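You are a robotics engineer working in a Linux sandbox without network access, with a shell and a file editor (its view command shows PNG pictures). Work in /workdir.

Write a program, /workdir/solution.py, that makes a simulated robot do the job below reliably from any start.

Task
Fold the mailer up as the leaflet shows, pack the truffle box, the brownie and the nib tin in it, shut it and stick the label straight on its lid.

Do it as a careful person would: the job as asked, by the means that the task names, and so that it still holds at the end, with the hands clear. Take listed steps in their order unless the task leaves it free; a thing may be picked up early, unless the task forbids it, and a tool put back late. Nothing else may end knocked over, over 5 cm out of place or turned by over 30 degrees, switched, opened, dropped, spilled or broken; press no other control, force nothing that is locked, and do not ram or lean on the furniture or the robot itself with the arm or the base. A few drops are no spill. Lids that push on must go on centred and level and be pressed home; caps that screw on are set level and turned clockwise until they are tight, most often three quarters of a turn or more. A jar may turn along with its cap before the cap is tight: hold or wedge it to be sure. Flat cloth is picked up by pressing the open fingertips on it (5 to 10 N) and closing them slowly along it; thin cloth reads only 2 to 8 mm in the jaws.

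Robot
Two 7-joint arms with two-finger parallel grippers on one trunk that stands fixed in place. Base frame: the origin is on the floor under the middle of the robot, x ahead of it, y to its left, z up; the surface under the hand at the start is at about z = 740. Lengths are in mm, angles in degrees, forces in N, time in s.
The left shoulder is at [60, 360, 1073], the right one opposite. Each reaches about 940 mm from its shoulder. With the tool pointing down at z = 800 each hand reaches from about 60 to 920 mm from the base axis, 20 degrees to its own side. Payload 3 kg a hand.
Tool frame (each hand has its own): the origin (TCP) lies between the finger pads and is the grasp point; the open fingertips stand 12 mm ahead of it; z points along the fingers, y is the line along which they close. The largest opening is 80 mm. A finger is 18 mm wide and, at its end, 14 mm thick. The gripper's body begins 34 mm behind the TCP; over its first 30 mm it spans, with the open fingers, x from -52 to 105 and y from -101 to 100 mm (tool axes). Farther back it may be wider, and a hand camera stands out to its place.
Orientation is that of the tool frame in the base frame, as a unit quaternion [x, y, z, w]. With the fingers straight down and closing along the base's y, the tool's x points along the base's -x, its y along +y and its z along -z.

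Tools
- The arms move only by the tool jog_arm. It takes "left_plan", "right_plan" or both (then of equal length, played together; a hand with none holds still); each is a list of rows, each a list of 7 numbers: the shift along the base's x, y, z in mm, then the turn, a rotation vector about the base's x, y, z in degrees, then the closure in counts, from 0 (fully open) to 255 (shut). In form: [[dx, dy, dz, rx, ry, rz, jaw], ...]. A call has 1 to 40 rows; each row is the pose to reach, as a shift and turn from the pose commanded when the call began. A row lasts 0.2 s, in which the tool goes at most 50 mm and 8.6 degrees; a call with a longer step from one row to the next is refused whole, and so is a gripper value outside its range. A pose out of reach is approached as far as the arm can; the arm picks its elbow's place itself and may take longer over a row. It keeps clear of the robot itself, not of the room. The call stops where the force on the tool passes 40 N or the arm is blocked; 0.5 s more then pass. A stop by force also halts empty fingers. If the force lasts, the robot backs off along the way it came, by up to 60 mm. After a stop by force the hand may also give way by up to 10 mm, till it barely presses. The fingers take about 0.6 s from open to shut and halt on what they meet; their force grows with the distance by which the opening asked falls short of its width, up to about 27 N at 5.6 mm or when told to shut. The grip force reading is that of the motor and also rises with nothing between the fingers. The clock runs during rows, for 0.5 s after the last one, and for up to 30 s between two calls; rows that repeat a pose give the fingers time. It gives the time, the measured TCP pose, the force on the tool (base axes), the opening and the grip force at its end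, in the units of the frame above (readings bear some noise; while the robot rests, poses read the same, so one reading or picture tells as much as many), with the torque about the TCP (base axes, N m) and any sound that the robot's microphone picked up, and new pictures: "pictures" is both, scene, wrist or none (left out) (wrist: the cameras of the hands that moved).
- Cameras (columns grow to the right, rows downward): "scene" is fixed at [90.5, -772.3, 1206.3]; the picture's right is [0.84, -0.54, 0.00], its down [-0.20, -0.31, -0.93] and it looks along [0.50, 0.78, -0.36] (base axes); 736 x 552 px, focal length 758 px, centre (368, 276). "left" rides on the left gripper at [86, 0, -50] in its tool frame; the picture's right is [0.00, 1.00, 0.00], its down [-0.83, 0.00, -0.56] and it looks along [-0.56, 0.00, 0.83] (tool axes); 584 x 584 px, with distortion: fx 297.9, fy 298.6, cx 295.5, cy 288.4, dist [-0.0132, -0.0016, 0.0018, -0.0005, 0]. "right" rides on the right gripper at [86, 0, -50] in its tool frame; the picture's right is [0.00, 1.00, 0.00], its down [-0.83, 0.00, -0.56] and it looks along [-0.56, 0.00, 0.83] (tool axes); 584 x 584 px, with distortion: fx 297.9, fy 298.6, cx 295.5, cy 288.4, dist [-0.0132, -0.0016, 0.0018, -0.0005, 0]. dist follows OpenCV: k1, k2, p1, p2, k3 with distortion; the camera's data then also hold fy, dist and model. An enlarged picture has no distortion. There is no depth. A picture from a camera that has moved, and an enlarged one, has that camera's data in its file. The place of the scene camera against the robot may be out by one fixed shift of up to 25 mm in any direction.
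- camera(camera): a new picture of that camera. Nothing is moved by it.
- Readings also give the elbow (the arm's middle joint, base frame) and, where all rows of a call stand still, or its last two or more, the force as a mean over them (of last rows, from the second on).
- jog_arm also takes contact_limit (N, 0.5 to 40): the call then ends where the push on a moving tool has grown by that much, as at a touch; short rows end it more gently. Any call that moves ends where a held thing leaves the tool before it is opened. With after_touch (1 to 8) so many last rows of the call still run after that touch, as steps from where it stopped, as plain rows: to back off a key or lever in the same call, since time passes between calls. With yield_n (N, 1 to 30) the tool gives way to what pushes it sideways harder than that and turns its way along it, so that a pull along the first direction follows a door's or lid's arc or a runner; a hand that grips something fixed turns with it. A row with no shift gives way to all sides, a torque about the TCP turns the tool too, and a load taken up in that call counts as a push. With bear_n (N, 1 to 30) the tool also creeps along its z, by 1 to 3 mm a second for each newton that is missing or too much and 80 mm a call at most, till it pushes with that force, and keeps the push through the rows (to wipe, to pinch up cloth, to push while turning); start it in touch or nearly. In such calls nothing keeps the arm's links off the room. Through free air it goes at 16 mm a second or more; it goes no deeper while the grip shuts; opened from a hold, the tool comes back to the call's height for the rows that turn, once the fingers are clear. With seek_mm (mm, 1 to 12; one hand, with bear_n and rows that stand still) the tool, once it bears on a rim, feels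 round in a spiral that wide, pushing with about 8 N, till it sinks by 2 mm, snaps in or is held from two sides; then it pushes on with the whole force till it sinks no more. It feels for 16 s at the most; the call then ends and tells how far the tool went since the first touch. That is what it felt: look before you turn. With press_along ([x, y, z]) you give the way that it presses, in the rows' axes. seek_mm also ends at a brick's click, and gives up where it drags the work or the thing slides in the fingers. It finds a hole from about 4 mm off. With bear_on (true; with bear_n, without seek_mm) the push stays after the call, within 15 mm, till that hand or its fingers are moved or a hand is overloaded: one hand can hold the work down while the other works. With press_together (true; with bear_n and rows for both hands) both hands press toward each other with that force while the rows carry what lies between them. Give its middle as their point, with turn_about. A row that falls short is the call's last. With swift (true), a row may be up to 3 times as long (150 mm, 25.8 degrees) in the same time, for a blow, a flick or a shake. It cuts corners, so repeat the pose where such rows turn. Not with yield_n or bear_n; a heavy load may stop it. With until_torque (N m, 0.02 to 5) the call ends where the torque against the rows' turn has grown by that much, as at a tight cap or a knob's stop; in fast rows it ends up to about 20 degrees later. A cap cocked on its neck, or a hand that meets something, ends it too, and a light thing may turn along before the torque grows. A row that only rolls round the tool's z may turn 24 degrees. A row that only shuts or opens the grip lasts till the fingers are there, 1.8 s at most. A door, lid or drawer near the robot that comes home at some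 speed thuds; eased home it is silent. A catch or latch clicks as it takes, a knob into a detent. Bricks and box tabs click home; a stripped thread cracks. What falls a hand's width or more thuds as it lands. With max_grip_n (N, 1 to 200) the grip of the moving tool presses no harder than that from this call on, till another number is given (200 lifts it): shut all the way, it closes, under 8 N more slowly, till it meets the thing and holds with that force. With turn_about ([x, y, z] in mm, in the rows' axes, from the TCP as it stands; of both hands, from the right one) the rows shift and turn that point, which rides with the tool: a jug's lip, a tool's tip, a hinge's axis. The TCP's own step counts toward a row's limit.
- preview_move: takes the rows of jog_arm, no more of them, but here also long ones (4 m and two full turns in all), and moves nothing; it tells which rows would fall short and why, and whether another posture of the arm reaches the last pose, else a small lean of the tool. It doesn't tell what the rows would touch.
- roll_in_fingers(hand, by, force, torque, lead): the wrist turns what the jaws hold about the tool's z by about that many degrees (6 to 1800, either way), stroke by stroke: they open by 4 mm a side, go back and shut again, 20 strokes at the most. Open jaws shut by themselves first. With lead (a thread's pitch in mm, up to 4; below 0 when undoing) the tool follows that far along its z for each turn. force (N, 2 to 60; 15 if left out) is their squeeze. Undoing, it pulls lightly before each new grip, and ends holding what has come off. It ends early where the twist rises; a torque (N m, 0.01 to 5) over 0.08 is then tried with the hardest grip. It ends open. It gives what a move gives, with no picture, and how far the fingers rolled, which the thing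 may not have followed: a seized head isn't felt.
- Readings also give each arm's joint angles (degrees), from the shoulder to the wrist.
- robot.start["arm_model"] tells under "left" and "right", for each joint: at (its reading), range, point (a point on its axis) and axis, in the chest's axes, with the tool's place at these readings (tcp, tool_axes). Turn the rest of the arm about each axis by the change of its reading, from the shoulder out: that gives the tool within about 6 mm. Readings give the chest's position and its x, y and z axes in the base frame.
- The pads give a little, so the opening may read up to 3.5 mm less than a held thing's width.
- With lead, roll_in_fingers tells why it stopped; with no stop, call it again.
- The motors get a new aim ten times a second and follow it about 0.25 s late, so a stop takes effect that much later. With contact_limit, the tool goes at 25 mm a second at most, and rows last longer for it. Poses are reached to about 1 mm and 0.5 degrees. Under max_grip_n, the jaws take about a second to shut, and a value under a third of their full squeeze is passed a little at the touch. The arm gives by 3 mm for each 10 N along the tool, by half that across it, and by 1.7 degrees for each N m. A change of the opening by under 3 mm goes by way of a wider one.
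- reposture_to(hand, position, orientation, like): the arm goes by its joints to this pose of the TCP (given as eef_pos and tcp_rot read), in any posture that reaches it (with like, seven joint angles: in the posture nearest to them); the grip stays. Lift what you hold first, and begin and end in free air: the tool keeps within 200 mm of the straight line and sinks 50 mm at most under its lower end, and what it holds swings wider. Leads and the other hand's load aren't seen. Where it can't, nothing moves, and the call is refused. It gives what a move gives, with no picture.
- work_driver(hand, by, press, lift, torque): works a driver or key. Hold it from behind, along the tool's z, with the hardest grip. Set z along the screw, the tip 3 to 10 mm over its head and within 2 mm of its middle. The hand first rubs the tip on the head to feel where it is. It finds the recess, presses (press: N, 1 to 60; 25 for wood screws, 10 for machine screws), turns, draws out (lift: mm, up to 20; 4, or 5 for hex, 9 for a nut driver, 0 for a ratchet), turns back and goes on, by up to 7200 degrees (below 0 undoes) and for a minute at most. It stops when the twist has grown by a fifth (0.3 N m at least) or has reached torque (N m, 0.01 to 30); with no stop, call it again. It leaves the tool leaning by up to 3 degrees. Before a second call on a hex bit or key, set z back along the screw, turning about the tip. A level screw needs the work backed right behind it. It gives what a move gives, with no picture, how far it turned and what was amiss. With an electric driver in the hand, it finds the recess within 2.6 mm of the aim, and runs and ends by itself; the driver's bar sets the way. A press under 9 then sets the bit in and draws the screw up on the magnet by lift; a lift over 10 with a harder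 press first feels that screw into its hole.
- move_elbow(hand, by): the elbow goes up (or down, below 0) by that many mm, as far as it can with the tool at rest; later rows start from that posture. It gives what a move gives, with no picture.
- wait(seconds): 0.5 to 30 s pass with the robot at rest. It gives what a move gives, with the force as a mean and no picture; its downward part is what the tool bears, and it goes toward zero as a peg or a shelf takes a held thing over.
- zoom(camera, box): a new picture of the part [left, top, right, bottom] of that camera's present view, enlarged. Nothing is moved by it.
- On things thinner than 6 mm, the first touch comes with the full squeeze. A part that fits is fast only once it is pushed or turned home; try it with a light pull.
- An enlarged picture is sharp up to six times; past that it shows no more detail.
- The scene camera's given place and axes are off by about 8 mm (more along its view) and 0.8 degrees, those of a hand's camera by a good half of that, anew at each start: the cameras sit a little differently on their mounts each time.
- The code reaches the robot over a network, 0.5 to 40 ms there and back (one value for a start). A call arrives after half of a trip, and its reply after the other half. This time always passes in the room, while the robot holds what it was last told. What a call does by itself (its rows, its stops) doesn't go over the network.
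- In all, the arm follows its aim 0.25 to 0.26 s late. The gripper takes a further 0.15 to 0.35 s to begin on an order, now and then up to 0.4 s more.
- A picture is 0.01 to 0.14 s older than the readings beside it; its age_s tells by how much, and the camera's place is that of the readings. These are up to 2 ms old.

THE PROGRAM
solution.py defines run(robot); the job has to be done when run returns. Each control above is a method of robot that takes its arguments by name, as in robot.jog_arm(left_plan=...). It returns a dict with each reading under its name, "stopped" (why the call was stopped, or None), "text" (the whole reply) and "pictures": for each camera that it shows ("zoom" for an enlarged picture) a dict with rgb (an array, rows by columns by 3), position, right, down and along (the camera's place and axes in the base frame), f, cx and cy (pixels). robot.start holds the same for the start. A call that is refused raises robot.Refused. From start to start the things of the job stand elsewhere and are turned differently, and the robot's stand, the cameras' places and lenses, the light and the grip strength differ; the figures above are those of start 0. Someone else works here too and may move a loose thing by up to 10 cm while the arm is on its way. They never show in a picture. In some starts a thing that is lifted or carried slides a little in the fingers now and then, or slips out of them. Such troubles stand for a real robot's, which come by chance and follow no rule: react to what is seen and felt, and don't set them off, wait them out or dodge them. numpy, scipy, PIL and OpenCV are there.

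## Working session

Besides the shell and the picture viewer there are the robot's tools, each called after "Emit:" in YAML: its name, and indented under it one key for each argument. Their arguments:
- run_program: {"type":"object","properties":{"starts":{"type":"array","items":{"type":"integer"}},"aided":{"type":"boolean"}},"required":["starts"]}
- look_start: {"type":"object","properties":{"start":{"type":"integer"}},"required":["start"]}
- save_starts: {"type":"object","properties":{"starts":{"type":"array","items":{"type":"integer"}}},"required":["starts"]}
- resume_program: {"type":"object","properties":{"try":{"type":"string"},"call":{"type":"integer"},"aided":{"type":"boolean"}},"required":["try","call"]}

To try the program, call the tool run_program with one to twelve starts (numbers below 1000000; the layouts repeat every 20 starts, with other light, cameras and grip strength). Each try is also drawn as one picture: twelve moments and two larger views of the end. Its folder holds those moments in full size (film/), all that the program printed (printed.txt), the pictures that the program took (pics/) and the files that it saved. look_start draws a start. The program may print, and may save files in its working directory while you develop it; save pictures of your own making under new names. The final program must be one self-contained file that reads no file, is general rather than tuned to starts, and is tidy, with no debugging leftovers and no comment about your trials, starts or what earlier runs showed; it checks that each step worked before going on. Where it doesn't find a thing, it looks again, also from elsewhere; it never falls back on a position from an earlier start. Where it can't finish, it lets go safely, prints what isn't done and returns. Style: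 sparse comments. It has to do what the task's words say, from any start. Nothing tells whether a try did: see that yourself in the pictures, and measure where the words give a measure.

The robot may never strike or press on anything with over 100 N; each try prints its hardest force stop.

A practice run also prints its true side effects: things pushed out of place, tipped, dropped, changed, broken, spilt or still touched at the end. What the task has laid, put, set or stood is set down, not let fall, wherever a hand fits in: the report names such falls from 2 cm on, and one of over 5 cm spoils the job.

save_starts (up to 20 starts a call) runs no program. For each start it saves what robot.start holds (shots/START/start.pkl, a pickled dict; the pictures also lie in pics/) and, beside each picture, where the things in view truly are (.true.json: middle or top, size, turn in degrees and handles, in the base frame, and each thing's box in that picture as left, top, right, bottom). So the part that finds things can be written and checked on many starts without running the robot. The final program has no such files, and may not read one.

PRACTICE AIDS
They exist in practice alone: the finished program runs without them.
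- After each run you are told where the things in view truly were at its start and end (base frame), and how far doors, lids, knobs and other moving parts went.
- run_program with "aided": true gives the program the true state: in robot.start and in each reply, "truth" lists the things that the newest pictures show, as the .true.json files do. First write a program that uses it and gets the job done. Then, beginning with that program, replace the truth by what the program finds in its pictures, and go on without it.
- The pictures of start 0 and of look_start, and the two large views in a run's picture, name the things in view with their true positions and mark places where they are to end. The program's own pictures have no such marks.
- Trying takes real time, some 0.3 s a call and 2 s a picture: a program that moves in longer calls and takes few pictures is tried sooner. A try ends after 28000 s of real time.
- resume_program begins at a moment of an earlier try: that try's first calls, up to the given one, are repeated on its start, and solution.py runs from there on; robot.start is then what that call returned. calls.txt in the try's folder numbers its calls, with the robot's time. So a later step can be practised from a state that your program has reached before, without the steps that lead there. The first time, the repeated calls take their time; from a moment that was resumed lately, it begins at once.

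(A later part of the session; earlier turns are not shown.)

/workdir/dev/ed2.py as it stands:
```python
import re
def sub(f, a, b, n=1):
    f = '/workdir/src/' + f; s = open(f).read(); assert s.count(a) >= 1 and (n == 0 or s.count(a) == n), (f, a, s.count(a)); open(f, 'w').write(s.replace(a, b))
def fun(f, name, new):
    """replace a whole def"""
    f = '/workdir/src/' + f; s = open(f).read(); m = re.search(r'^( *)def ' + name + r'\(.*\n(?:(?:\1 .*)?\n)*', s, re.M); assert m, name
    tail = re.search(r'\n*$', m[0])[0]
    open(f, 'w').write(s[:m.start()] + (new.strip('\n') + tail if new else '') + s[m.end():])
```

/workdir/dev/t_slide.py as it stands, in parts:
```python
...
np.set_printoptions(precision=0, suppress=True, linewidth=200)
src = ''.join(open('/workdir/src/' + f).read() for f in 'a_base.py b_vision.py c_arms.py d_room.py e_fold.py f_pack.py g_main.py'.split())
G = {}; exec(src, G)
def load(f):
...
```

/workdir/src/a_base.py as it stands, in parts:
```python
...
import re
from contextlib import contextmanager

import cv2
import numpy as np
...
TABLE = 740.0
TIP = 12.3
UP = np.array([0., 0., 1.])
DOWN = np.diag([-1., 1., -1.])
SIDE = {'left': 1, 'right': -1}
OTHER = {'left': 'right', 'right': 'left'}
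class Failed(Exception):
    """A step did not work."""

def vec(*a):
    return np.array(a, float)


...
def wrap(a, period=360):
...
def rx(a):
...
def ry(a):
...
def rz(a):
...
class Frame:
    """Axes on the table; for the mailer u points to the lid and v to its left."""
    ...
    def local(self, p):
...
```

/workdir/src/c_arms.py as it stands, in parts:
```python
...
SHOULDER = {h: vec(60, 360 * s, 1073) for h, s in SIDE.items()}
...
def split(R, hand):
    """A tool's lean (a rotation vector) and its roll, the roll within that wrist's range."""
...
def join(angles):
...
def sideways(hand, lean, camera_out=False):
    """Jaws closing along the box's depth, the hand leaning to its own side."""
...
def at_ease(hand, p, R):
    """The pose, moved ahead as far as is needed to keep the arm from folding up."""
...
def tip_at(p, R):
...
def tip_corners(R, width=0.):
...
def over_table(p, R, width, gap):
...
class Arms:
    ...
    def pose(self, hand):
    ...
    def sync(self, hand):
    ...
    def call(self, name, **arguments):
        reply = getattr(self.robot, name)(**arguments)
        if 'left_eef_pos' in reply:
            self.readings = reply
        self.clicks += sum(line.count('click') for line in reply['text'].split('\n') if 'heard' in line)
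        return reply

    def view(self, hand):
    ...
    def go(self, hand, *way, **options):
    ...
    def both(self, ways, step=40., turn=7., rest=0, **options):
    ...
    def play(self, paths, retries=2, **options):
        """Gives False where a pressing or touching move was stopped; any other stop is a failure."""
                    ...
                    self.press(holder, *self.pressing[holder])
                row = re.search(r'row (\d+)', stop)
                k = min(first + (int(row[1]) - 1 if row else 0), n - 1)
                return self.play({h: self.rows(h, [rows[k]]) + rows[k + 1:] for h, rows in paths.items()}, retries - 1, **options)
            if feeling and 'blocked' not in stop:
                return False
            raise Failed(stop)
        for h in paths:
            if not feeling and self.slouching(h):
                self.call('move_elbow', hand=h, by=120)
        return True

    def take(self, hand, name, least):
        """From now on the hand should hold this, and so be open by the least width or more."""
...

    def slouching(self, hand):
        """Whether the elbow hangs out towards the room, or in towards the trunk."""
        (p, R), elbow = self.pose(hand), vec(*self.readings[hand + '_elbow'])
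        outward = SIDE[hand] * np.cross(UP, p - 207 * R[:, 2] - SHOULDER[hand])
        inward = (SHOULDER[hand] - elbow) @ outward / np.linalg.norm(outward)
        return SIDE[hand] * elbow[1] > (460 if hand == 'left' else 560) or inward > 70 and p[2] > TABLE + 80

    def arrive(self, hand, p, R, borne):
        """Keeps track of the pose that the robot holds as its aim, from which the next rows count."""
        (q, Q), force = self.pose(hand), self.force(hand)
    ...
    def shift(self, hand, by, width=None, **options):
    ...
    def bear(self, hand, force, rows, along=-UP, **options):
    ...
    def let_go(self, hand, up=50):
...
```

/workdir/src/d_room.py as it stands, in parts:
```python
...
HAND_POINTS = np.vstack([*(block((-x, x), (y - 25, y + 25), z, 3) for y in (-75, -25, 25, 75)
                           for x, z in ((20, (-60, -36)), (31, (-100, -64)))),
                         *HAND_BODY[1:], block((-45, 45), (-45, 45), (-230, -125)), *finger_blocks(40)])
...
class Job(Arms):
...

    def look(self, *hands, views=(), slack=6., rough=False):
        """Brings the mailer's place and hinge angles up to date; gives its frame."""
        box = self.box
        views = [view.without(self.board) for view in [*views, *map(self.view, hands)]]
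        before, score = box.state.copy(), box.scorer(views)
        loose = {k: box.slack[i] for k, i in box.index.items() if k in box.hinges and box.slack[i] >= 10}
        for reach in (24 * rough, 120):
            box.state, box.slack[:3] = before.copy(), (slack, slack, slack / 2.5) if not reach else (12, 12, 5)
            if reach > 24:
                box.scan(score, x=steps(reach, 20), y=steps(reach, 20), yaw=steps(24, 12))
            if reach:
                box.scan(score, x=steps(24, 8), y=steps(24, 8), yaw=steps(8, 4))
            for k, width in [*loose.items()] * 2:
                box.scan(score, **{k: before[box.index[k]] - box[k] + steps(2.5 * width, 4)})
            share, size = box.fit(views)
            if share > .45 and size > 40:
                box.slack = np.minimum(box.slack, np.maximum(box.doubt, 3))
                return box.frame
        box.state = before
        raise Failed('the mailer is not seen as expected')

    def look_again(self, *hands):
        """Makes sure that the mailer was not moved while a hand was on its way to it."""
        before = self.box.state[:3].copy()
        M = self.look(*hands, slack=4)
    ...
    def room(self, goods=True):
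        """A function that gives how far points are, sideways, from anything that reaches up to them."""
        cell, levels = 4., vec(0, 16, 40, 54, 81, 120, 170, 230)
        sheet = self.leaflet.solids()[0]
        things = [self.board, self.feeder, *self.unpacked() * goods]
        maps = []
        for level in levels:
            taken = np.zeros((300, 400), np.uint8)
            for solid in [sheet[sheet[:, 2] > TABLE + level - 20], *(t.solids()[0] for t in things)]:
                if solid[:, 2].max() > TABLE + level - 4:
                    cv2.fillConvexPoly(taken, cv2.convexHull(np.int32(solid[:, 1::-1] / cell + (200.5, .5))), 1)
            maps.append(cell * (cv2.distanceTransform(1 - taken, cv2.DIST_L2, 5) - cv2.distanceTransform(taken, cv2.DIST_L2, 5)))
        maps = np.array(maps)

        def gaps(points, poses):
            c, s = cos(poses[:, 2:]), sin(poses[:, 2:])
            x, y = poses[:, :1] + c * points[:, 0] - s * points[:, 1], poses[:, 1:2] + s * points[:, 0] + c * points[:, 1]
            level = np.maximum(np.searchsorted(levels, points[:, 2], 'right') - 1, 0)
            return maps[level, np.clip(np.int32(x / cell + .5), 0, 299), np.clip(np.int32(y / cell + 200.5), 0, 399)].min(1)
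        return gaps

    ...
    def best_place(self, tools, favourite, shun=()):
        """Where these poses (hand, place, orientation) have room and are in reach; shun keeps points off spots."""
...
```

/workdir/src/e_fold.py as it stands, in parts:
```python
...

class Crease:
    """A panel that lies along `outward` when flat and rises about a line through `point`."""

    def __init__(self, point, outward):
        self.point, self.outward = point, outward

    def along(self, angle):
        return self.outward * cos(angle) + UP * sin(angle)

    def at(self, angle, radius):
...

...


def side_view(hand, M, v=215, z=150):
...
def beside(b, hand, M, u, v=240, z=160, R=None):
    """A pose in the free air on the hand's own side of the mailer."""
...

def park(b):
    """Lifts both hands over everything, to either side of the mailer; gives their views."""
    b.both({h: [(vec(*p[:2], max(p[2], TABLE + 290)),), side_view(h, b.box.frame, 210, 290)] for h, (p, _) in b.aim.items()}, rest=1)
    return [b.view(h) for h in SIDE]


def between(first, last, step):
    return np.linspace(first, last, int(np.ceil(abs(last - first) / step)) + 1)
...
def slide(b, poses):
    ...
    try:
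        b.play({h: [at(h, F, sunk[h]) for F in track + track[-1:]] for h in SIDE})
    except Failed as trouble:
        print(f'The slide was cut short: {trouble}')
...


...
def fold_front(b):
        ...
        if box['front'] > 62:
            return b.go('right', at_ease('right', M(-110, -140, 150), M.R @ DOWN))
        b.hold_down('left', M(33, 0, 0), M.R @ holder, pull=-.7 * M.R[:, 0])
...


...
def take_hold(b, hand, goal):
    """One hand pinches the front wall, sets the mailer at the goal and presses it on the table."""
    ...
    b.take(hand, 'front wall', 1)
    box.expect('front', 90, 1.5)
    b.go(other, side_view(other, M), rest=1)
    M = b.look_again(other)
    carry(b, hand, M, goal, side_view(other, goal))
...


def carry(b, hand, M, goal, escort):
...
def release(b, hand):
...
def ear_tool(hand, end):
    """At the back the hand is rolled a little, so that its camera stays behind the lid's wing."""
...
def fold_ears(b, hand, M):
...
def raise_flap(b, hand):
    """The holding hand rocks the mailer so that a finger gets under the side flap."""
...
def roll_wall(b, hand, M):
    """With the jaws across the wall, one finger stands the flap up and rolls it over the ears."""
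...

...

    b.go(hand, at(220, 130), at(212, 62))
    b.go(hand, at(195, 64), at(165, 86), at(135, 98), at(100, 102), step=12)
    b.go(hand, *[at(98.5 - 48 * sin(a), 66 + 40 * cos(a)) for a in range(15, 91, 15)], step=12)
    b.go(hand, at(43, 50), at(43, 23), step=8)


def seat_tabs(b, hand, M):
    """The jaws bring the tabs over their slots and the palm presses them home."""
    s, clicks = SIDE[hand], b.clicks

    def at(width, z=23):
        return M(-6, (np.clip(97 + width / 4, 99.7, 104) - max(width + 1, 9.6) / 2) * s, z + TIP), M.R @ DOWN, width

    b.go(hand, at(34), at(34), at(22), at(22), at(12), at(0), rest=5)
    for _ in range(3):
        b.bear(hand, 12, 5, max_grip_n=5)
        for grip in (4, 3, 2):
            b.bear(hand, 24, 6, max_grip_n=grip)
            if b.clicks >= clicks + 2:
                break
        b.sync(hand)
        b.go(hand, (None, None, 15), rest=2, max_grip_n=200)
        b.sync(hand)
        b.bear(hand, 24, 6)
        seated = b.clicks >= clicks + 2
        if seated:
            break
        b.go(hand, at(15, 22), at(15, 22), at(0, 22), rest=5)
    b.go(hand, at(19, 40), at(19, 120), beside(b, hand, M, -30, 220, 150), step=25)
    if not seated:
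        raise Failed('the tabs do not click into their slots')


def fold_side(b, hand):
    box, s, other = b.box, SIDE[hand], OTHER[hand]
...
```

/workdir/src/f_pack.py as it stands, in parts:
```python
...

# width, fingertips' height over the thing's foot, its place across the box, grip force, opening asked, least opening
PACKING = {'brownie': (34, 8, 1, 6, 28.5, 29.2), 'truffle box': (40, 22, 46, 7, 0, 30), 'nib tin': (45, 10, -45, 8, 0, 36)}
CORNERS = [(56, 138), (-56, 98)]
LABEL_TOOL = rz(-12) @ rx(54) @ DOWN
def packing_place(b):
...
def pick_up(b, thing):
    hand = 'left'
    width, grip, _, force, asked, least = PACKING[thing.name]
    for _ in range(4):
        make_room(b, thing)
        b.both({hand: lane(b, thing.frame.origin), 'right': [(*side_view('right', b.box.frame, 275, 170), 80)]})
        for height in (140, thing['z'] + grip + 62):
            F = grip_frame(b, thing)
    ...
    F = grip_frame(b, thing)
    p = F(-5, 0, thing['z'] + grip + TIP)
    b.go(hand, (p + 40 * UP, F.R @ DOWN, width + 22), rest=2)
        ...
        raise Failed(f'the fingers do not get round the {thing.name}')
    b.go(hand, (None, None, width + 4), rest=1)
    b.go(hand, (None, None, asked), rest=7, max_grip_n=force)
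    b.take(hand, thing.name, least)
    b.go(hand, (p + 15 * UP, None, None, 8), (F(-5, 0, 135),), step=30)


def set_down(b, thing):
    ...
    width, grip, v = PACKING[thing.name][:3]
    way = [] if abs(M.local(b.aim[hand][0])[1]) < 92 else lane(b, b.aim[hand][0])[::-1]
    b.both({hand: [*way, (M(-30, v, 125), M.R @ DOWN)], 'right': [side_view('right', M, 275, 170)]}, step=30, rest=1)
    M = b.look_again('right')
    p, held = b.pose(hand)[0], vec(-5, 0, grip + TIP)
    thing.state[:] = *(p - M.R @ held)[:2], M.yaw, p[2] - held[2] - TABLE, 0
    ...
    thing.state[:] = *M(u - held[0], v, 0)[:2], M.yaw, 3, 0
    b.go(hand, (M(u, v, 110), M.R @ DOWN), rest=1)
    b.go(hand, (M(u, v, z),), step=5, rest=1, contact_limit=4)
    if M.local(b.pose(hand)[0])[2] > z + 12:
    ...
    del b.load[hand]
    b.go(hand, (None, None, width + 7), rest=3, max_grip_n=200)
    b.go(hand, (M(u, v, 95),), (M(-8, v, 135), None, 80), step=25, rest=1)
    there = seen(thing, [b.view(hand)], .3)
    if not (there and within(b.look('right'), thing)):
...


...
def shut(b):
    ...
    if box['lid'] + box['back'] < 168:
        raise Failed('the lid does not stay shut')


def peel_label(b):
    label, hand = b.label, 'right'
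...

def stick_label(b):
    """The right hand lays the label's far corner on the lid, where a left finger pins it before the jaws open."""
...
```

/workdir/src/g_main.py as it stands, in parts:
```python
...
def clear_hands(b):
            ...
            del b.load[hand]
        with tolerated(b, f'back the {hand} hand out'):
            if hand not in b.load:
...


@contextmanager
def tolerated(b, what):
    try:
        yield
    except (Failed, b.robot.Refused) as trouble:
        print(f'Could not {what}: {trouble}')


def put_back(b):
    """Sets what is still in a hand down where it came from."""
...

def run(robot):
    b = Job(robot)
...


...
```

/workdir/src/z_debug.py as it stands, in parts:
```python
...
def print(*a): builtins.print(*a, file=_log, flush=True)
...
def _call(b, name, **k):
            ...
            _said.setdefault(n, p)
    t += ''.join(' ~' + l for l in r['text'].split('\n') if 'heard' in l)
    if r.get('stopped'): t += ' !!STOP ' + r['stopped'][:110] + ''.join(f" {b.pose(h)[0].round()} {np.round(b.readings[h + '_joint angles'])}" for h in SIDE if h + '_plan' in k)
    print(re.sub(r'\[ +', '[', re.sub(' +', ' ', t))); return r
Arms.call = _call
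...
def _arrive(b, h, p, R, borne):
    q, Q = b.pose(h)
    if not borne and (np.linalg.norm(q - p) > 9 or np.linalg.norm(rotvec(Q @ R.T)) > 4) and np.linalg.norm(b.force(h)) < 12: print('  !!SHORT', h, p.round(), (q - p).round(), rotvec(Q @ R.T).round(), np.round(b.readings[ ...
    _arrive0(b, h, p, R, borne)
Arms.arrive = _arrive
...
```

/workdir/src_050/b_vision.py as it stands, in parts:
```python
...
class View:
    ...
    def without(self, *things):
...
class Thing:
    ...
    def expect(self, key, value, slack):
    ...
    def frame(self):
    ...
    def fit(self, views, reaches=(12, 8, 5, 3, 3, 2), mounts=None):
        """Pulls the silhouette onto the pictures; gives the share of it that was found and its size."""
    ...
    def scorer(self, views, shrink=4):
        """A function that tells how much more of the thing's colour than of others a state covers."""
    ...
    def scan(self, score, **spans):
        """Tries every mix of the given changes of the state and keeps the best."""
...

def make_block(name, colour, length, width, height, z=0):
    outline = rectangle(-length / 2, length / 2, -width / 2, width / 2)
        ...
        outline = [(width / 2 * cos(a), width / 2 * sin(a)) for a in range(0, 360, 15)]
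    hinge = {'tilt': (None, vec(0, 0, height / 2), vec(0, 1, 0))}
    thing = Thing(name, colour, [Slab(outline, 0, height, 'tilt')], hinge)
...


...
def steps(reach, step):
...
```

View /tmp/m.png

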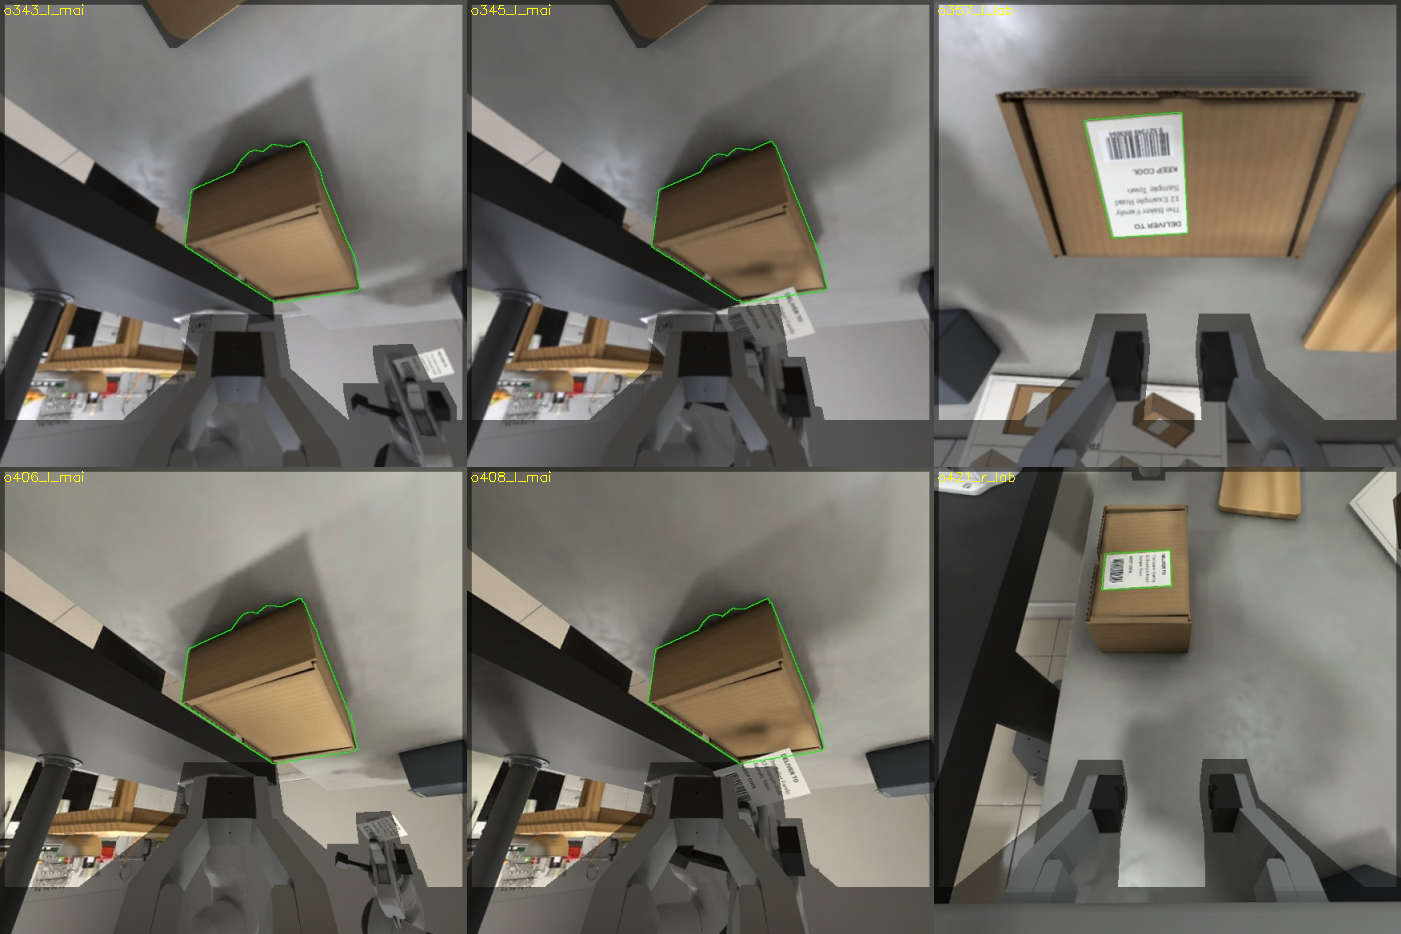

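```bash
cd /workdir; cp -r src src_052; cd dev; cat > p55.py <<'E'
from ed2 import *
sub('a_base.py', 'from contextlib import contextmanager\n', 'from contextlib import contextmanager\nfrom itertools import product\n')
# vision / room
sub('d_room.py', 'vec(0, 16, 40, 54,', 'vec(0, 18, 40, 54,')
fun('d_room.py', 'look', '''
    def look(self, *hands, views=(), slack=6., rough=False):
        """Brings the mailer's place and hinge angles up to date; gives its frame."""
        box = self.box
        views = [view.without(self.board) for view in [*views, *map(self.view, hands)]]
        before, score = box.state.copy(), box.scorer(views)
        for attempt, reach in enumerate((24 * rough, 24 * rough, 120)):
            box.state, box.slack[:3] = before.copy(), (12, 12, 5) if reach else (slack, slack, slack / 2.5)
            if attempt:
                box.slack[4:] = np.maximum(box.slack[4:], 10 * (np.abs(before[4:]) > 20))
            if reach > 24:
                box.scan(score, x=steps(reach, 20), y=steps(reach, 20), yaw=steps(24, 12))
            if reach:
                box.scan(score, x=steps(24, 8), y=steps(24, 8), yaw=steps(8, 4))
            for hinge, i in [(k, box.index[k]) for k in box.hinges] * 2:
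                if box.slack[i] >= 10:
                    box.scan(score, **{hinge: before[i] - box[hinge] + steps(2.5 * box.slack[i], 4)})
            share, size = box.fit(views)
            if share > .45 and size > 40:
                box.slack = np.minimum(box.slack, np.maximum(box.doubt, 3))
                return box.frame
        box.state = before
        raise Failed('the mailer is not seen as expected')
''')
sub('b_vision.py', 'def make_block(name, colour, length, width, height, z=0):', 'def make_block(name, colour, length, width, height, z=0, axis=(0, 1, 0)):')
sub('b_vision.py', 'vec(0, 0, height / 2), vec(0, 1, 0))}', 'vec(0, 0, height / 2), vec(*axis))}')
# arms
fun('c_arms.py', 'slouching', '''
    def slouching(self, hand):
        """Whether the elbow hangs out towards the room, or in towards the trunk."""
        (p, R), elbow = self.pose(hand), vec(*self.readings[hand + '_elbow'])
        outward = SIDE[hand] * np.cross(UP, p - 207 * R[:, 2] - SHOULDER[hand])
        sway = (elbow - SHOULDER[hand]) @ outward / np.linalg.norm(outward)
        farthest, widest = (460, 65) if hand == 'left' else (560, 160)
        return SIDE[hand] * elbow[1] > farthest or p[2] > TABLE + 80 and not -70 < sway < widest
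''')
# folding
fun('e_fold.py', 'park', '''
def park(b):
    """Lifts both hands over everything, to either side of the mailer; gives their views."""
    F = Frame(*b.box.state[:2], np.clip(wrap(b.box['yaw']), -20, 20))
    b.both({h: [(vec(*p[:2], max(p[2], TABLE + 290)),), side_view(h, F, 210, 290)] for h, (p, _) in b.aim.items()}, rest=1)
    return [b.view(h) for h in SIDE]
''')
fun('e_fold.py', 'slide', '''
def drag_tools(b, poses):
    """Where each hand presses on the blank and how it stands, in the mailer's axes."""
    first, middle, last = (Frame(*poses[k]) for k in (0, len(poses) // 2, -1))
    gaps = b.room()

    def options(s):
        for (u, v), e, roll in product(DRAG_SPOTS, (1, -1), (0, 40, -40)):
            spot, R = vec(u, v * e, 0), middle.R.T @ ry(12) @ rx(-14 * s) @ rz(roll) @ DOWN
            x = [F(*spot)[0] for F in (first, middle, last)]
            gap = gaps(HAND_POINTS @ R.T + spot + 15 * UP, poses).min()
            yield 6 * max(20 - gap, 0) + max(b.edge + 25 - min(x), 310 - min(x), max(x) - 690, 0) + abs(roll) / 4, spot, R

    def cost(pair):
        (a, p, _), (c, q, _) = pair
        span, across = np.linalg.norm(p - q), vec(*((F.R @ (p - q))[1] for F in (middle, first, last)))
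        crowding = 3 * np.maximum(vec(215, 185, 185) - across, 0).sum() - 60 * across[0] / max(span, 1)
        return a + c + crowding + np.linalg.norm(p + q - (90, 0, 0)) / 20 + max(235 - span, span - 330, 0)

    return {h: option[1:] for h, option in zip(SIDE, min(product(options(1), options(-1)), key=cost))}


def slide(b, poses):
    frames, tools = [Frame(*pose) for pose in poses], drag_tools(b, poses)

    def at(hand, F, gap):
        spot, R = F(*tools[hand][0]), F.R @ tools[hand][1]
        return over_table(tip_at(spot, R), R, 0, gap), R, 0

    start = {h: at(h, frames[0], 160) for h in SIDE}
    b.both({h: [((b.aim[h][0] + start[h][0]) / 2 + vec(0, 40 * s, 0), ry(12) @ rx(-14 * s) @ DOWN, 0), start[h]]
            for h, s in SIDE.items()}, rest=1)
    if np.linalg.norm(b.look(*SIDE).origin - frames[0].origin) > 15:
        return
    b.both({h: [at(h, frames[0], 60), (*at(h, frames[0], 6), 25)] for h in SIDE})
    b.both({h: [(None,)] for h in SIDE}, rest=4, bear_n=7.5, press_along=[0, 0, -1])
    sunk = {h: b.aim[h][0][2] - at(h, frames[0], 0)[0][2] for h in SIDE}
    length = max(np.linalg.norm(np.diff([F(*spot) for F in frames], axis=0), axis=1).sum() for spot, _ in tools.values())
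    order = np.linspace(0, len(poses) - 1, int(length / 11) + 3)[1:]
    track = [Frame(*(np.interp(k, range(len(poses)), column) for column in poses.T)) for k in order]
    with tolerated('finish the stroke'):
        b.play({h: [at(h, F, sunk[h]) for F in track + track[-1:]] for h in SIDE})
    end = min(track, key=lambda F: sum(np.linalg.norm(at(h, F, 0)[0] - b.pose(h)[0]) for h in SIDE))
    b.box.state[:3] = *end.origin[:2], end.yaw
    b.both({h: [(*at(h, end, 40), 20), at(h, end, 160)] for h in SIDE}, rest=1)
    b.look(*SIDE, rough=True)
''')
sub('e_fold.py', 'class Crease:', '''DRAG_SPOTS = [(87, 122), (-85, 105), (-85, 30), (170, 30), (170, 100), (0, 110), (0, 180), (140, 60), (87, 50), (0, 50)]


class Crease:''')
sub('e_fold.py', "    box.expect('front', 90, 1.5)\n", "    box.expect('front', 90, 1.5)\n    box.expect('back', box['back'], 5)\n")
sub('e_fold.py', "    b.go(hand, at(220, 130), at(212, 62))\n", """    b.go(hand, at(220, 130), at(212, 62))
    for hinge, angle in (('outer', 80), ('top', 60), ('inner', 60)):
        b.box.expect(f'{hand} {hinge}', angle, 20)
""")
fun('e_fold.py', 'seat_tabs', '''
def seat_tabs(b, hand, M):
    """The jaws bring the two tabs over their slots and the palm presses them home."""
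    def at(width, z=23):
        return M(-6, (np.clip(97 + width / 4, 99.7, 104) - max(width + 1, 9.6) / 2) * SIDE[hand], z + TIP), M.R @ DOWN, width

    b.go(hand, at(34), at(34), at(22), at(22), at(12), at(0), rest=5)
    for _ in range(3):
        b.bear(hand, 12, 5, max_grip_n=5)
        for grip in (4, 3, 2):
            b.bear(hand, 24, 6, max_grip_n=grip)
            if b.clicks >= 2:
                break
        b.sync(hand)
        b.go(hand, (None, None, 15), rest=2, max_grip_n=200)
        b.sync(hand)
        b.bear(hand, 24, 6)
        if b.clicks >= 2:
            b.done.add(f'{hand} wall')
            b.clicks = 0
            for hinge in ('outer', 'top', 'inner'):
                b.box.expect(f'{hand} {hinge}', 90, .5)
            break
        b.go(hand, at(15, 22), at(15, 22), at(0, 22), rest=5)
    b.go(hand, at(19, 40), at(19, 80), (M(-12, 150 * SIDE[hand], 115),), beside(b, hand, M, -30, 220, 150), step=25)
    if f'{hand} wall' not in b.done:
        raise Failed('the tabs do not click into their slots')
''')
fun('e_fold.py', 'fold_side', '''
def side_place(b, hand):
    s, other = SIDE[hand], OTHER[hand]
    tools = [(other, (-56.5, -v * s, z), sideways(other, 18, True)) for v, z in ((66, 47), (84, 130))]
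    tools += [(hand, (u, v * s, 37), ear_tool(hand, u))
              for u, v in ((-108, 178), (-108, 139), (-58, 92), (116, 178), (116, 139), (85, 125), (58, 92))]
    tools += [(hand, (-36, v * s, z), sideways(hand, 45)) for v, z in ((255, 23), (220, 23), (234, 130))]
    tools += [(hand, (-6, v * s, z), DOWN) for v, z in ((250, 74), (258, 142), (82, 30))]
    return b.best_place(tools, (480, -30 * s, 0))


def fold_side(b, hand):
    box, other = b.box, OTHER[hand]
    if f'{hand} wall' not in b.done:
        fold_ears(b, hand, take_hold(b, other, side_place(b, hand)))
        if box[f'{hand} outer'] < 22:
            raise_flap(b, hand)
        roll_wall(b, hand, box.frame)
        seat_tabs(b, hand, box.frame)
    box.expect('back', 90, 2)
    box.expect('lid', box['lid'], 5)
    if f'{other} wall' in b.done:
        goal = packing_place(b)
        if other in b.load:
            carry(b, other, box.frame, goal, beside(b, hand, goal, -30, 250))
        else:
            take_hold(b, other, goal)
    if other in b.load:
        release(b, other)
''')
# packing
sub('f_pack.py', """# width, fingertips' height over the thing's foot, its place across the box, grip force, opening asked, least opening
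PACKING = {'brownie': (34, 8, 1, 6, 28.5, 29.2), 'truffle box': (40, 22, 46, 7, 0, 30), 'nib tin': (45, 10, -45, 8, 0, 36)}
""", """# width, height of the grip over the thing's foot, its place across the box, grip force
PACKING = {'brownie': (34, 19, 1, 7), 'truffle box': (40, 34, 46, 12), 'nib tin': (45, 22, -45, 12)}
""")
fun('f_pack.py', 'lane', '''
def lane(b, p, near, far):
    """The left hand's way from the mailer's front round its lid towards a point, between two heights."""
    M = b.box.frame
    u, v, _ = M.local(p)
    return [beside(b, 'left', M, -45, 265, near, M.R @ DOWN), beside(b, 'left', M, u, max(v, 265), far, M.R @ DOWN)]
''')
sub('f_pack.py', 'width, grip, _, force, asked, least = PACKING', 'width, grip, _, force = PACKING')
sub('f_pack.py', 'lane(b, thing.frame.origin)', 'lane(b, thing.frame.origin, 130, 135)')
sub('f_pack.py', "thing['z'] + grip + 62", "thing['z'] + grip + 50")
sub('f_pack.py', "thing['z'] + grip + TIP)", "thing['z'] + grip)")
sub('f_pack.py', """    b.go(hand, (None, None, width + 4), rest=1)
    b.go(hand, (None, None, asked), rest=7, max_grip_n=force)
    b.take(hand, thing.name, least)
    b.go(hand, (p + 15 * UP, None, None, 8), (F(-5, 0, 135),), step=30)
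""", """    b.go(hand, (None, None, width + 4), rest=1, max_grip_n=force)
    b.go(hand, (None, None, 0), rest=7)
    b.take(hand, thing.name, width - 14)
    b.go(hand, (p + 15 * UP, None, None, 8), (F(-5, 0, grip + 58),), step=20)
""")
sub('f_pack.py', """    way = [] if abs(M.local(b.aim[hand][0])[1]) < 92 else lane(b, b.aim[hand][0])[::-1]
    b.both({hand: [*way, (M(-30, v, 125), M.R @ DOWN)], 'right'""", """    p = b.aim[hand][0]
    near = abs(M.local(p)[1]) < 135 and M.local(p)[0] < 20
    way = [(vec(*p[:2], TABLE + grip + 75),)] if near else lane(b, p, grip + 72, grip + 58)[::-1]
    b.both({hand: [*way, (M(-25, v, grip + 76), M.R @ DOWN)], 'right'""")
sub('f_pack.py', "vec(-5, 0, grip + TIP)", "vec(-5, 0, grip)")
sub('f_pack.py', """    b.go(hand, (M(u, v, 110), M.R @ DOWN), rest=1)
""", """    b.go(hand, (M(u, v, grip + 72), M.R @ DOWN), rest=1)
""")
sub('f_pack.py', """    b.go(hand, (None, None, width + 7), rest=3, max_grip_n=200)
    b.go(hand, (M(u, v, 95),), (M(-8, v, 135), None, 80), step=25, rest=1)
""", """    b.go(hand, (None, None, width + 7), rest=5)
    b.go(hand, (M(u, v, 95),), (M(-8, v, 135), None, 80), step=25, rest=1, max_grip_n=200)
""")
sub('f_pack.py', """        raise Failed('the lid does not stay shut')
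""", """        raise Failed('the lid does not stay shut')
    for hinge in ('back', 'lid'):
        box.expect(hinge, 90, 1)
""")
fun('f_pack.py', 'stick_label', '''
def label_tool(F, z):
    """The right hand's pose with the label's far corner so high over the lid."""
    return F(*(vec(40, 8, 63.5 + z) + rz(-12) @ rx(-36) @ rz(12) @ vec(-73, -55, 0))), F.R @ LABEL_TOOL


def aim_label(b):
    """Shows the held label to the left camera, before the lid; gives the frame that lays it straight."""
    M = b.box.frame
    F = Frame(*M(0, 50, 0)[:2], M.yaw)
    b.go('right', label_tool(M, 70), label_tool(F, 20), rest=1)
    M, usual = b.look_again('left'), vec(-2, -13.5, 102)
    label, views = make_block('label', pale, 80, 56, .5, usual[2], rz(-12)[:, 0]), [b.view('left')]
    label.state[:], label.slack[:] = (*F(*usual)[:2], F.yaw + 7, usual[2], -38), (5, 4, 6, 2, 2)
    share, size = label.fit(views, (10, 7, 5, 3, 3))
    if share < .3 or size < 12:
        del b.load['right']
        raise Failed('the label is not seen in the fingers')
    off = np.clip(F.local(label.frame.origin) - usual - (4, -1.5, 0), -8, 8)
    return Frame(*M(*-off)[:2], M.yaw + np.clip(5 - wrap(label['yaw'] - F.yaw), -10, 10))


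def stick_label(b):
    """The right hand lays the label's far corner on the lid, where a left finger pins it before the jaws open."""
    M, tool = b.box.frame, rz(-30) @ sideways('left', 24, True)
    if 'right' not in b.load:
        peel_label(b)
    b.go('left', (*at_ease('left', M(24, 200, 215), M.R @ tool), 0), rest=1)
    b.look('left')
    F, M = aim_label(b), b.box.frame
    corners = tip_corners(M.R @ tool)
    corner = corners[corners[:, 2] < corners[:, 2].min() + .5].mean(0)

    def finger(z, v=-4):
        return M(26, v, 63 + z) - corner, M.R @ tool, 0

    b.both({'right': [label_tool(F, 14)], 'left': [finger(40, 60)]}, rest=1)
    b.both({'right': [label_tool(F, 0)], 'left': [finger(14)]}, step=5, rest=1)
    b.go('left', finger(3), step=3, rest=1)
    del b.load['right']
    b.done.add('label')
    b.both({'right': [(None, None, 16), (None, None, 28), (label_tool(F, -2)[0], None, 38)],
            'left': [finger(0), finger(-2)]}, step=1.5, rest=2)
    b.bear('left', 8, 5)
    b.shift('right', M.R @ vec(0, -35, 3), step=4)
    b.go('right', (b.aim['right'][0] + M.R @ vec(-20, -90, 80),), side_view('right', M, 260, 170))
    b.let_go('left', 60)
''')
sub('f_pack.py', "usual - (4, -1.5, 0)", "usual - (6, 1.5, 0)")
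# main
sub('g_main.py', "tolerated(b, ", "tolerated(", 0)
fun('g_main.py', 'tolerated', '')
sub('g_main.py', "@contextmanager\n", "")
sub('a_base.py', 'def vec(*a):', '''@contextmanager
def tolerated(what):
    try:
        yield
    except Failed as trouble:
        print(f'Could not {what}: {trouble}')


def vec(*a):''')
sub('g_main.py', "except (Failed, b.robot.Refused) as trouble:", "except Failed as trouble:")
sub('c_arms.py', """        reply = getattr(self.robot, name)(**arguments)
""", """        try:
            reply = getattr(self.robot, name)(**arguments)
        except self.robot.Refused as refusal:
            raise Failed(f'a call was refused ({refusal})') from refusal
""")
sub('g_main.py', """rest=2, max_grip_n=200)
""", """rest=4)
                b.go(hand, (None,), max_grip_n=200)
""")
sub('z_debug.py', "np.round(b.readings[h + '_joint angles']))\n    _arrive0", "np.round(b.readings[h + '_joint angles']), [l for l in b.readings['text'].split('\\n') if ':' not in l[:24] or 'row' in l])\n    _arrive0")
sub('z_debug.py', "    t += ''.join(' ~' + l for l in r['text'].split('\\n') if 'heard' in l)", "    t += ''.join(' ~' + l for l in r['text'].split('\\n') if 'heard' in l) + ''.join(' !!LEAN ' + l for l in r['text'].split('\\n') if 'leant' in l)")
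sub('z_debug.py', "def run(robot):", """_dt0 = drag_tools
def drag_tools(b, poses):
    t = _dt0(b, poses); g = b.room()
    print('   place drag', poses[0].round(), poses[-1].round(), *((h[0], p[:2], round(split(Frame(*poses[12]).R @ R, h)[3]), int(g(HAND_POINTS @ R.T + p + 15 * UP, poses).min())) for h, (p, R) in t.items())); return t
def run(robot):""")
E
python3 p55.py; cd ..; sed -i 's/askew|/askew|LEAN|/' S; cat src/g_main.py | head -40; sed -i 's/max(b.readings\[h + ._grip_width.\], 38 if/max(b.readings[h + "_grip_width"], 38 if/' dev/mock2.py; ./mk 'dict(stop=2)'; cd dev; (N=a FAST=1 python3 mock2.py 0 1 2 3 4 5 6 7 8 9 > /tmp/a.txt 2>&1 &  N=b FAST=1 python3 mock2.py 10 11 12 13 14 15 16 17 18 19 > /tmp/b.txt 2>&1; wait); cat /tmp/a.txt /tmp/b.txt | grep -vE 'Done|calls|edge' | sed -E 's/array//g; s/ +/ /g; s/\.//g' | cut -c1-170
```

```text
# ---------------------------------------------------------------- the job

def clear_hands(b):
    """Lets go of the mailer, backs out along the fingers and looks at it from above."""
    for hand in SIDE:
        p, R = b.aim[hand] = b.pose(hand)
        if b.load.get(hand, [None])[0] == 'front wall':
            del b.load[hand]
        with tolerated(f'back the {hand} hand out'):
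            if hand not in b.load:
                b.go(hand, (None, None, min(b.width(hand) + 14, 80)), rest=4)
                b.go(hand, (None,), max_grip_n=200)
            if p[2] < TABLE + 240:
                b.go(hand, (p + 8 * UP - 10 * R[:, 2], None, None, 6), at_ease(hand, p + 30 * UP - 80 * R[:, 2], R), step=20)
    if b.edge:
        with tolerated('look at the mailer'):
            b.look(views=park(b), rough=True)


def put_back(b):
    """Sets what is still in a hand down where it came from."""
    for hand, (name, _, (p, R)) in list(b.load.items()):
        with tolerated(f'put the {name} back'):
            b.go(hand, (vec(*p[:2], TABLE + 290), R), (p + 50 * UP,))
            b.go(hand, (p,), step=5, contact_limit=4)
            del b.load[hand]
            clear_hands(b)


def stages(b):
    return [('find the things', lambda: survey(b)),
            ('square up the mailer', lambda: square_up(b)),
            ('fold the front wall', lambda: fold_front(b)),
            ('fold the back wall', lambda: fold_back(b)),
            ('fold the left side', lambda: fold_side(b, 'left')),
            ('fold the right side', lambda: fold_side(b, 'right')),
            *((f'pack the {thing.name}', lambda thing=thing: pack(b, thing)) for thing in b.goods),
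            ('shut the mailer', lambda: shut(b)),
--- layout 0
 place drag [365 -91 1] [376 -12 -5] ('l', ([ 0, 110]), 1, 168) ('r', ([ 87, -122]), -1, 43)
--- layout 1
 place drag [353 95 -8] [410 -12 0] ('l', ([ 0, 180]), 1, 142) ('r', ([ 0, -110]), -1, 55)
--- layout 2
 place drag [388 -58 22] [412 -12 -5] ('l', ([ 87, 122]), 1, 48) ('r', ([ 0, -110]), -1, 84)
--- layout 3
 place drag [468 -3 -21] [462 -12 0] ('l', ([ 0, 110]), 1, 75) ('r', ([ 87, -122]), -1, 29)
--- layout 4
 place drag [ 585 -106 124] [ 520 -126 64] ('l', ([170, 30]), 1, 63) ('r', ([-85, 105]), -41, 16)
 place drag [ 520 -126 64] [476 -12 5] ('l', ([140, 60]), 1, 47) ('r', ([ 0, -110]), -1, 24)
--- layout 5
 place drag [419 -48 13] [438 -48 0] ('l', ([ 87, 122]), 1, 19) ('r', ([ 0, -110]), -1, 60)
--- layout 6
 place drag [ 570 -112 136] [491 -92 91] ('l', ([ 170, -100]), 1, 104) ('r', ([ 0, 180]), -1, 43)
 place drag [491 -92 91] [457 -63 45] ('l', ([170, 100]), 1, 78) ('r', ([-85, 30]), -1, 40)
 place drag [457 -63 45] [474 -12 -0] ('l', ([ 87, 122]), 1, 88) ('r', ([ -85, -105]), -1, 28)
--- layout 7
 place drag [568 -59 -39] [478 -36 5] ('l', ([ 0, 110]), 1, 43) ('r', ([ 0, -180]), -1, 36)
--- layout 8
 place drag [466 16 -22] [426 -12 0] ('l', ([ 0, 110]), 1, 135) ('r', ([ 87, -122]), -1, 35)
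--- layout 9
 place drag [471 13 -20] [390 -36 -5] ('l', ([ 0, 110]), 1, 41) ('r', ([ 0, -180]), -1, 52)
--- layout 10
 place drag [388 14 31] [388 72 -5] ('l', ([ 87, 122]), 1, 46) ('r', ([ 0, -110]), -1, 37)
--- layout 11
 place drag [609 -48 -27] [504 -12 0] ('l', ([ 0, 110]), 1, 111) ('r', ([ 87, -122]), -1, 83)
--- layout 12
 place drag [420 -2 35] [376 12 0] ('l', ([ 87, 122]), 1, 21) ('r', ([ 0, -110]), -1, 35)
--- layout 13
 place drag [ 512 5 -127] [442 -24 -64] ('l', ([-85, -30]), 1, 29) ('r', ([170, -30]), -1, 20)
 place drag [442 -24 -64] [426 -12 0] ('l', ([-85, 105]), 1, 29) ('r', ([ 87, -122]), -1, 40)
--- layout 14
 place drag [408 3 8] [426 -12 0] ('l', ([ 87, 122]), 1, 54) ('r', ([ 0, -110]), -1, 72)
--- layout 15
 place drag [459 24 7] [476 -12 0] ('l', ([ 87, 122]), 1, 37) ('r', ([ 0, -110]), -1, 35)
--- layout 16
 place drag [444 -5 -13] [414 -48 5] ('l', ([ 0, 110]), 1, 34) ('r', ([ 0, -180]), -1, 85)
--- layout 17
 place drag [441 19 20] [426 -12 0] ('l', ([ 87, 122]), 1, 71) ('r', ([ 0, -110]), -1, 69)
--- layout 18
 place drag [458 42 10] [464 12 5] ('l', ([ 87, 122]), 1, 79) ('r', ([ 0, -110]), -1, 138)
--- layout 19
 place drag [503 12 -6] [490 -12 5] ('l', ([ 87, 122]), 1, 87) ('r', ([ 87, -122]), -1, 69)
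```

```bash
cd /workdir; ./mk; cd dev; (N=a timeout 280 python3 mock2.py 9 > /tmp/a.txt 2>&1 &  N=b timeout 280 python3 mock2.py 19 > /tmp/b.txt 2>&1; wait); cat /tmp/a.txt /tmp/b.txt | cut -c1-170
```

```text
--- layout 9
24 {'hands': 11}
28 {'hands': 2}
29 {'hands': 6}
104 {'hands': 10}
143 {'hands': 10}
251 {'hands': 7}
252 {'hands': 9}
=== find the things call 0 t=0
=== square up the mailer call 3 t=8
   place [390 -36  -5] edge 282 card 16 hand (20, 4) reach 325 606
   place drag [471.  13. -20.] [390. -36.  -5.] ('l', array([  0., 110.]), 1, 41) ('r', array([   0., -180.]), -1, 52)
=== fold the front wall call 8 t=22
=== fold the back wall call 28 t=52
=== fold the left side call 73 t=136
   place [ 474 -120  -15] edge 282 card 16 hand (20, 9) reach 259 593
=== fold the right side call 112 t=211
   place [462  84   5] edge 282 card 24 hand (19, 5) reach 276 522
   place [426  48 -10] edge 282 card 51 hand (20, 7) reach 288 500 shun -15
=== pack the brownie call 152 t=290
=== pack the truffle box call 166 t=321
=== pack the nib tin call 180 t=347
=== shut the mailer call 194 t=373
=== stick the label on call 241 t=470
=== press the label down call 257 t=512
Done.
 271 calls 533 s
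--- layout 19
24 {'hands': 11}
104 {'hands': 10}
143 {'hands': 10}
251 {'hands': 7}
252 {'hands': 9}
=== find the things call 0 t=0
=== square up the mailer call 3 t=8
   place [490 -12   5] edge 382 card 84 hand (44, 4) reach 376 655
   place drag [503.  12.  -6.] [490. -12.   5.] ('l', array([ 87., 122.]), 1, 87) ('r', array([  87., -122.]), -1, 69)
=== fold the front wall call 8 t=19
=== fold the back wall call 28 t=49
=== fold the left side call 73 t=133
   place [478 -24   0] edge 382 card 156 hand (33, 5) reach 301 499
=== fold the right side call 112 t=206
   place [478  24   0] edge 382 card 183 hand (35, 5) reach 301 499
   place [466  12   0] edge 382 card 224 hand (52, 7) reach 376 482 shun 99
=== pack the brownie call 152 t=282
=== pack the truffle box call 166 t=314
=== pack the nib tin call 180 t=345
=== shut the mailer call 194 t=371
=== stick the label on call 241 t=468
=== press the label down call 257 t=511
Done.
 271 calls 532 s
```

```bash
cd /workdir/dev; python3 - <<'E'
from ed2 import *
sub('e_fold.py', "at_ease('right', M(-110, -140, 150), M.R @ DOWN))", "(M(-135, -100, 130),), beside(b, 'right', M, -110, 220, 160, M.R @ DOWN))")
E
cd ..; ./mk
```

```text
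(no output)
```

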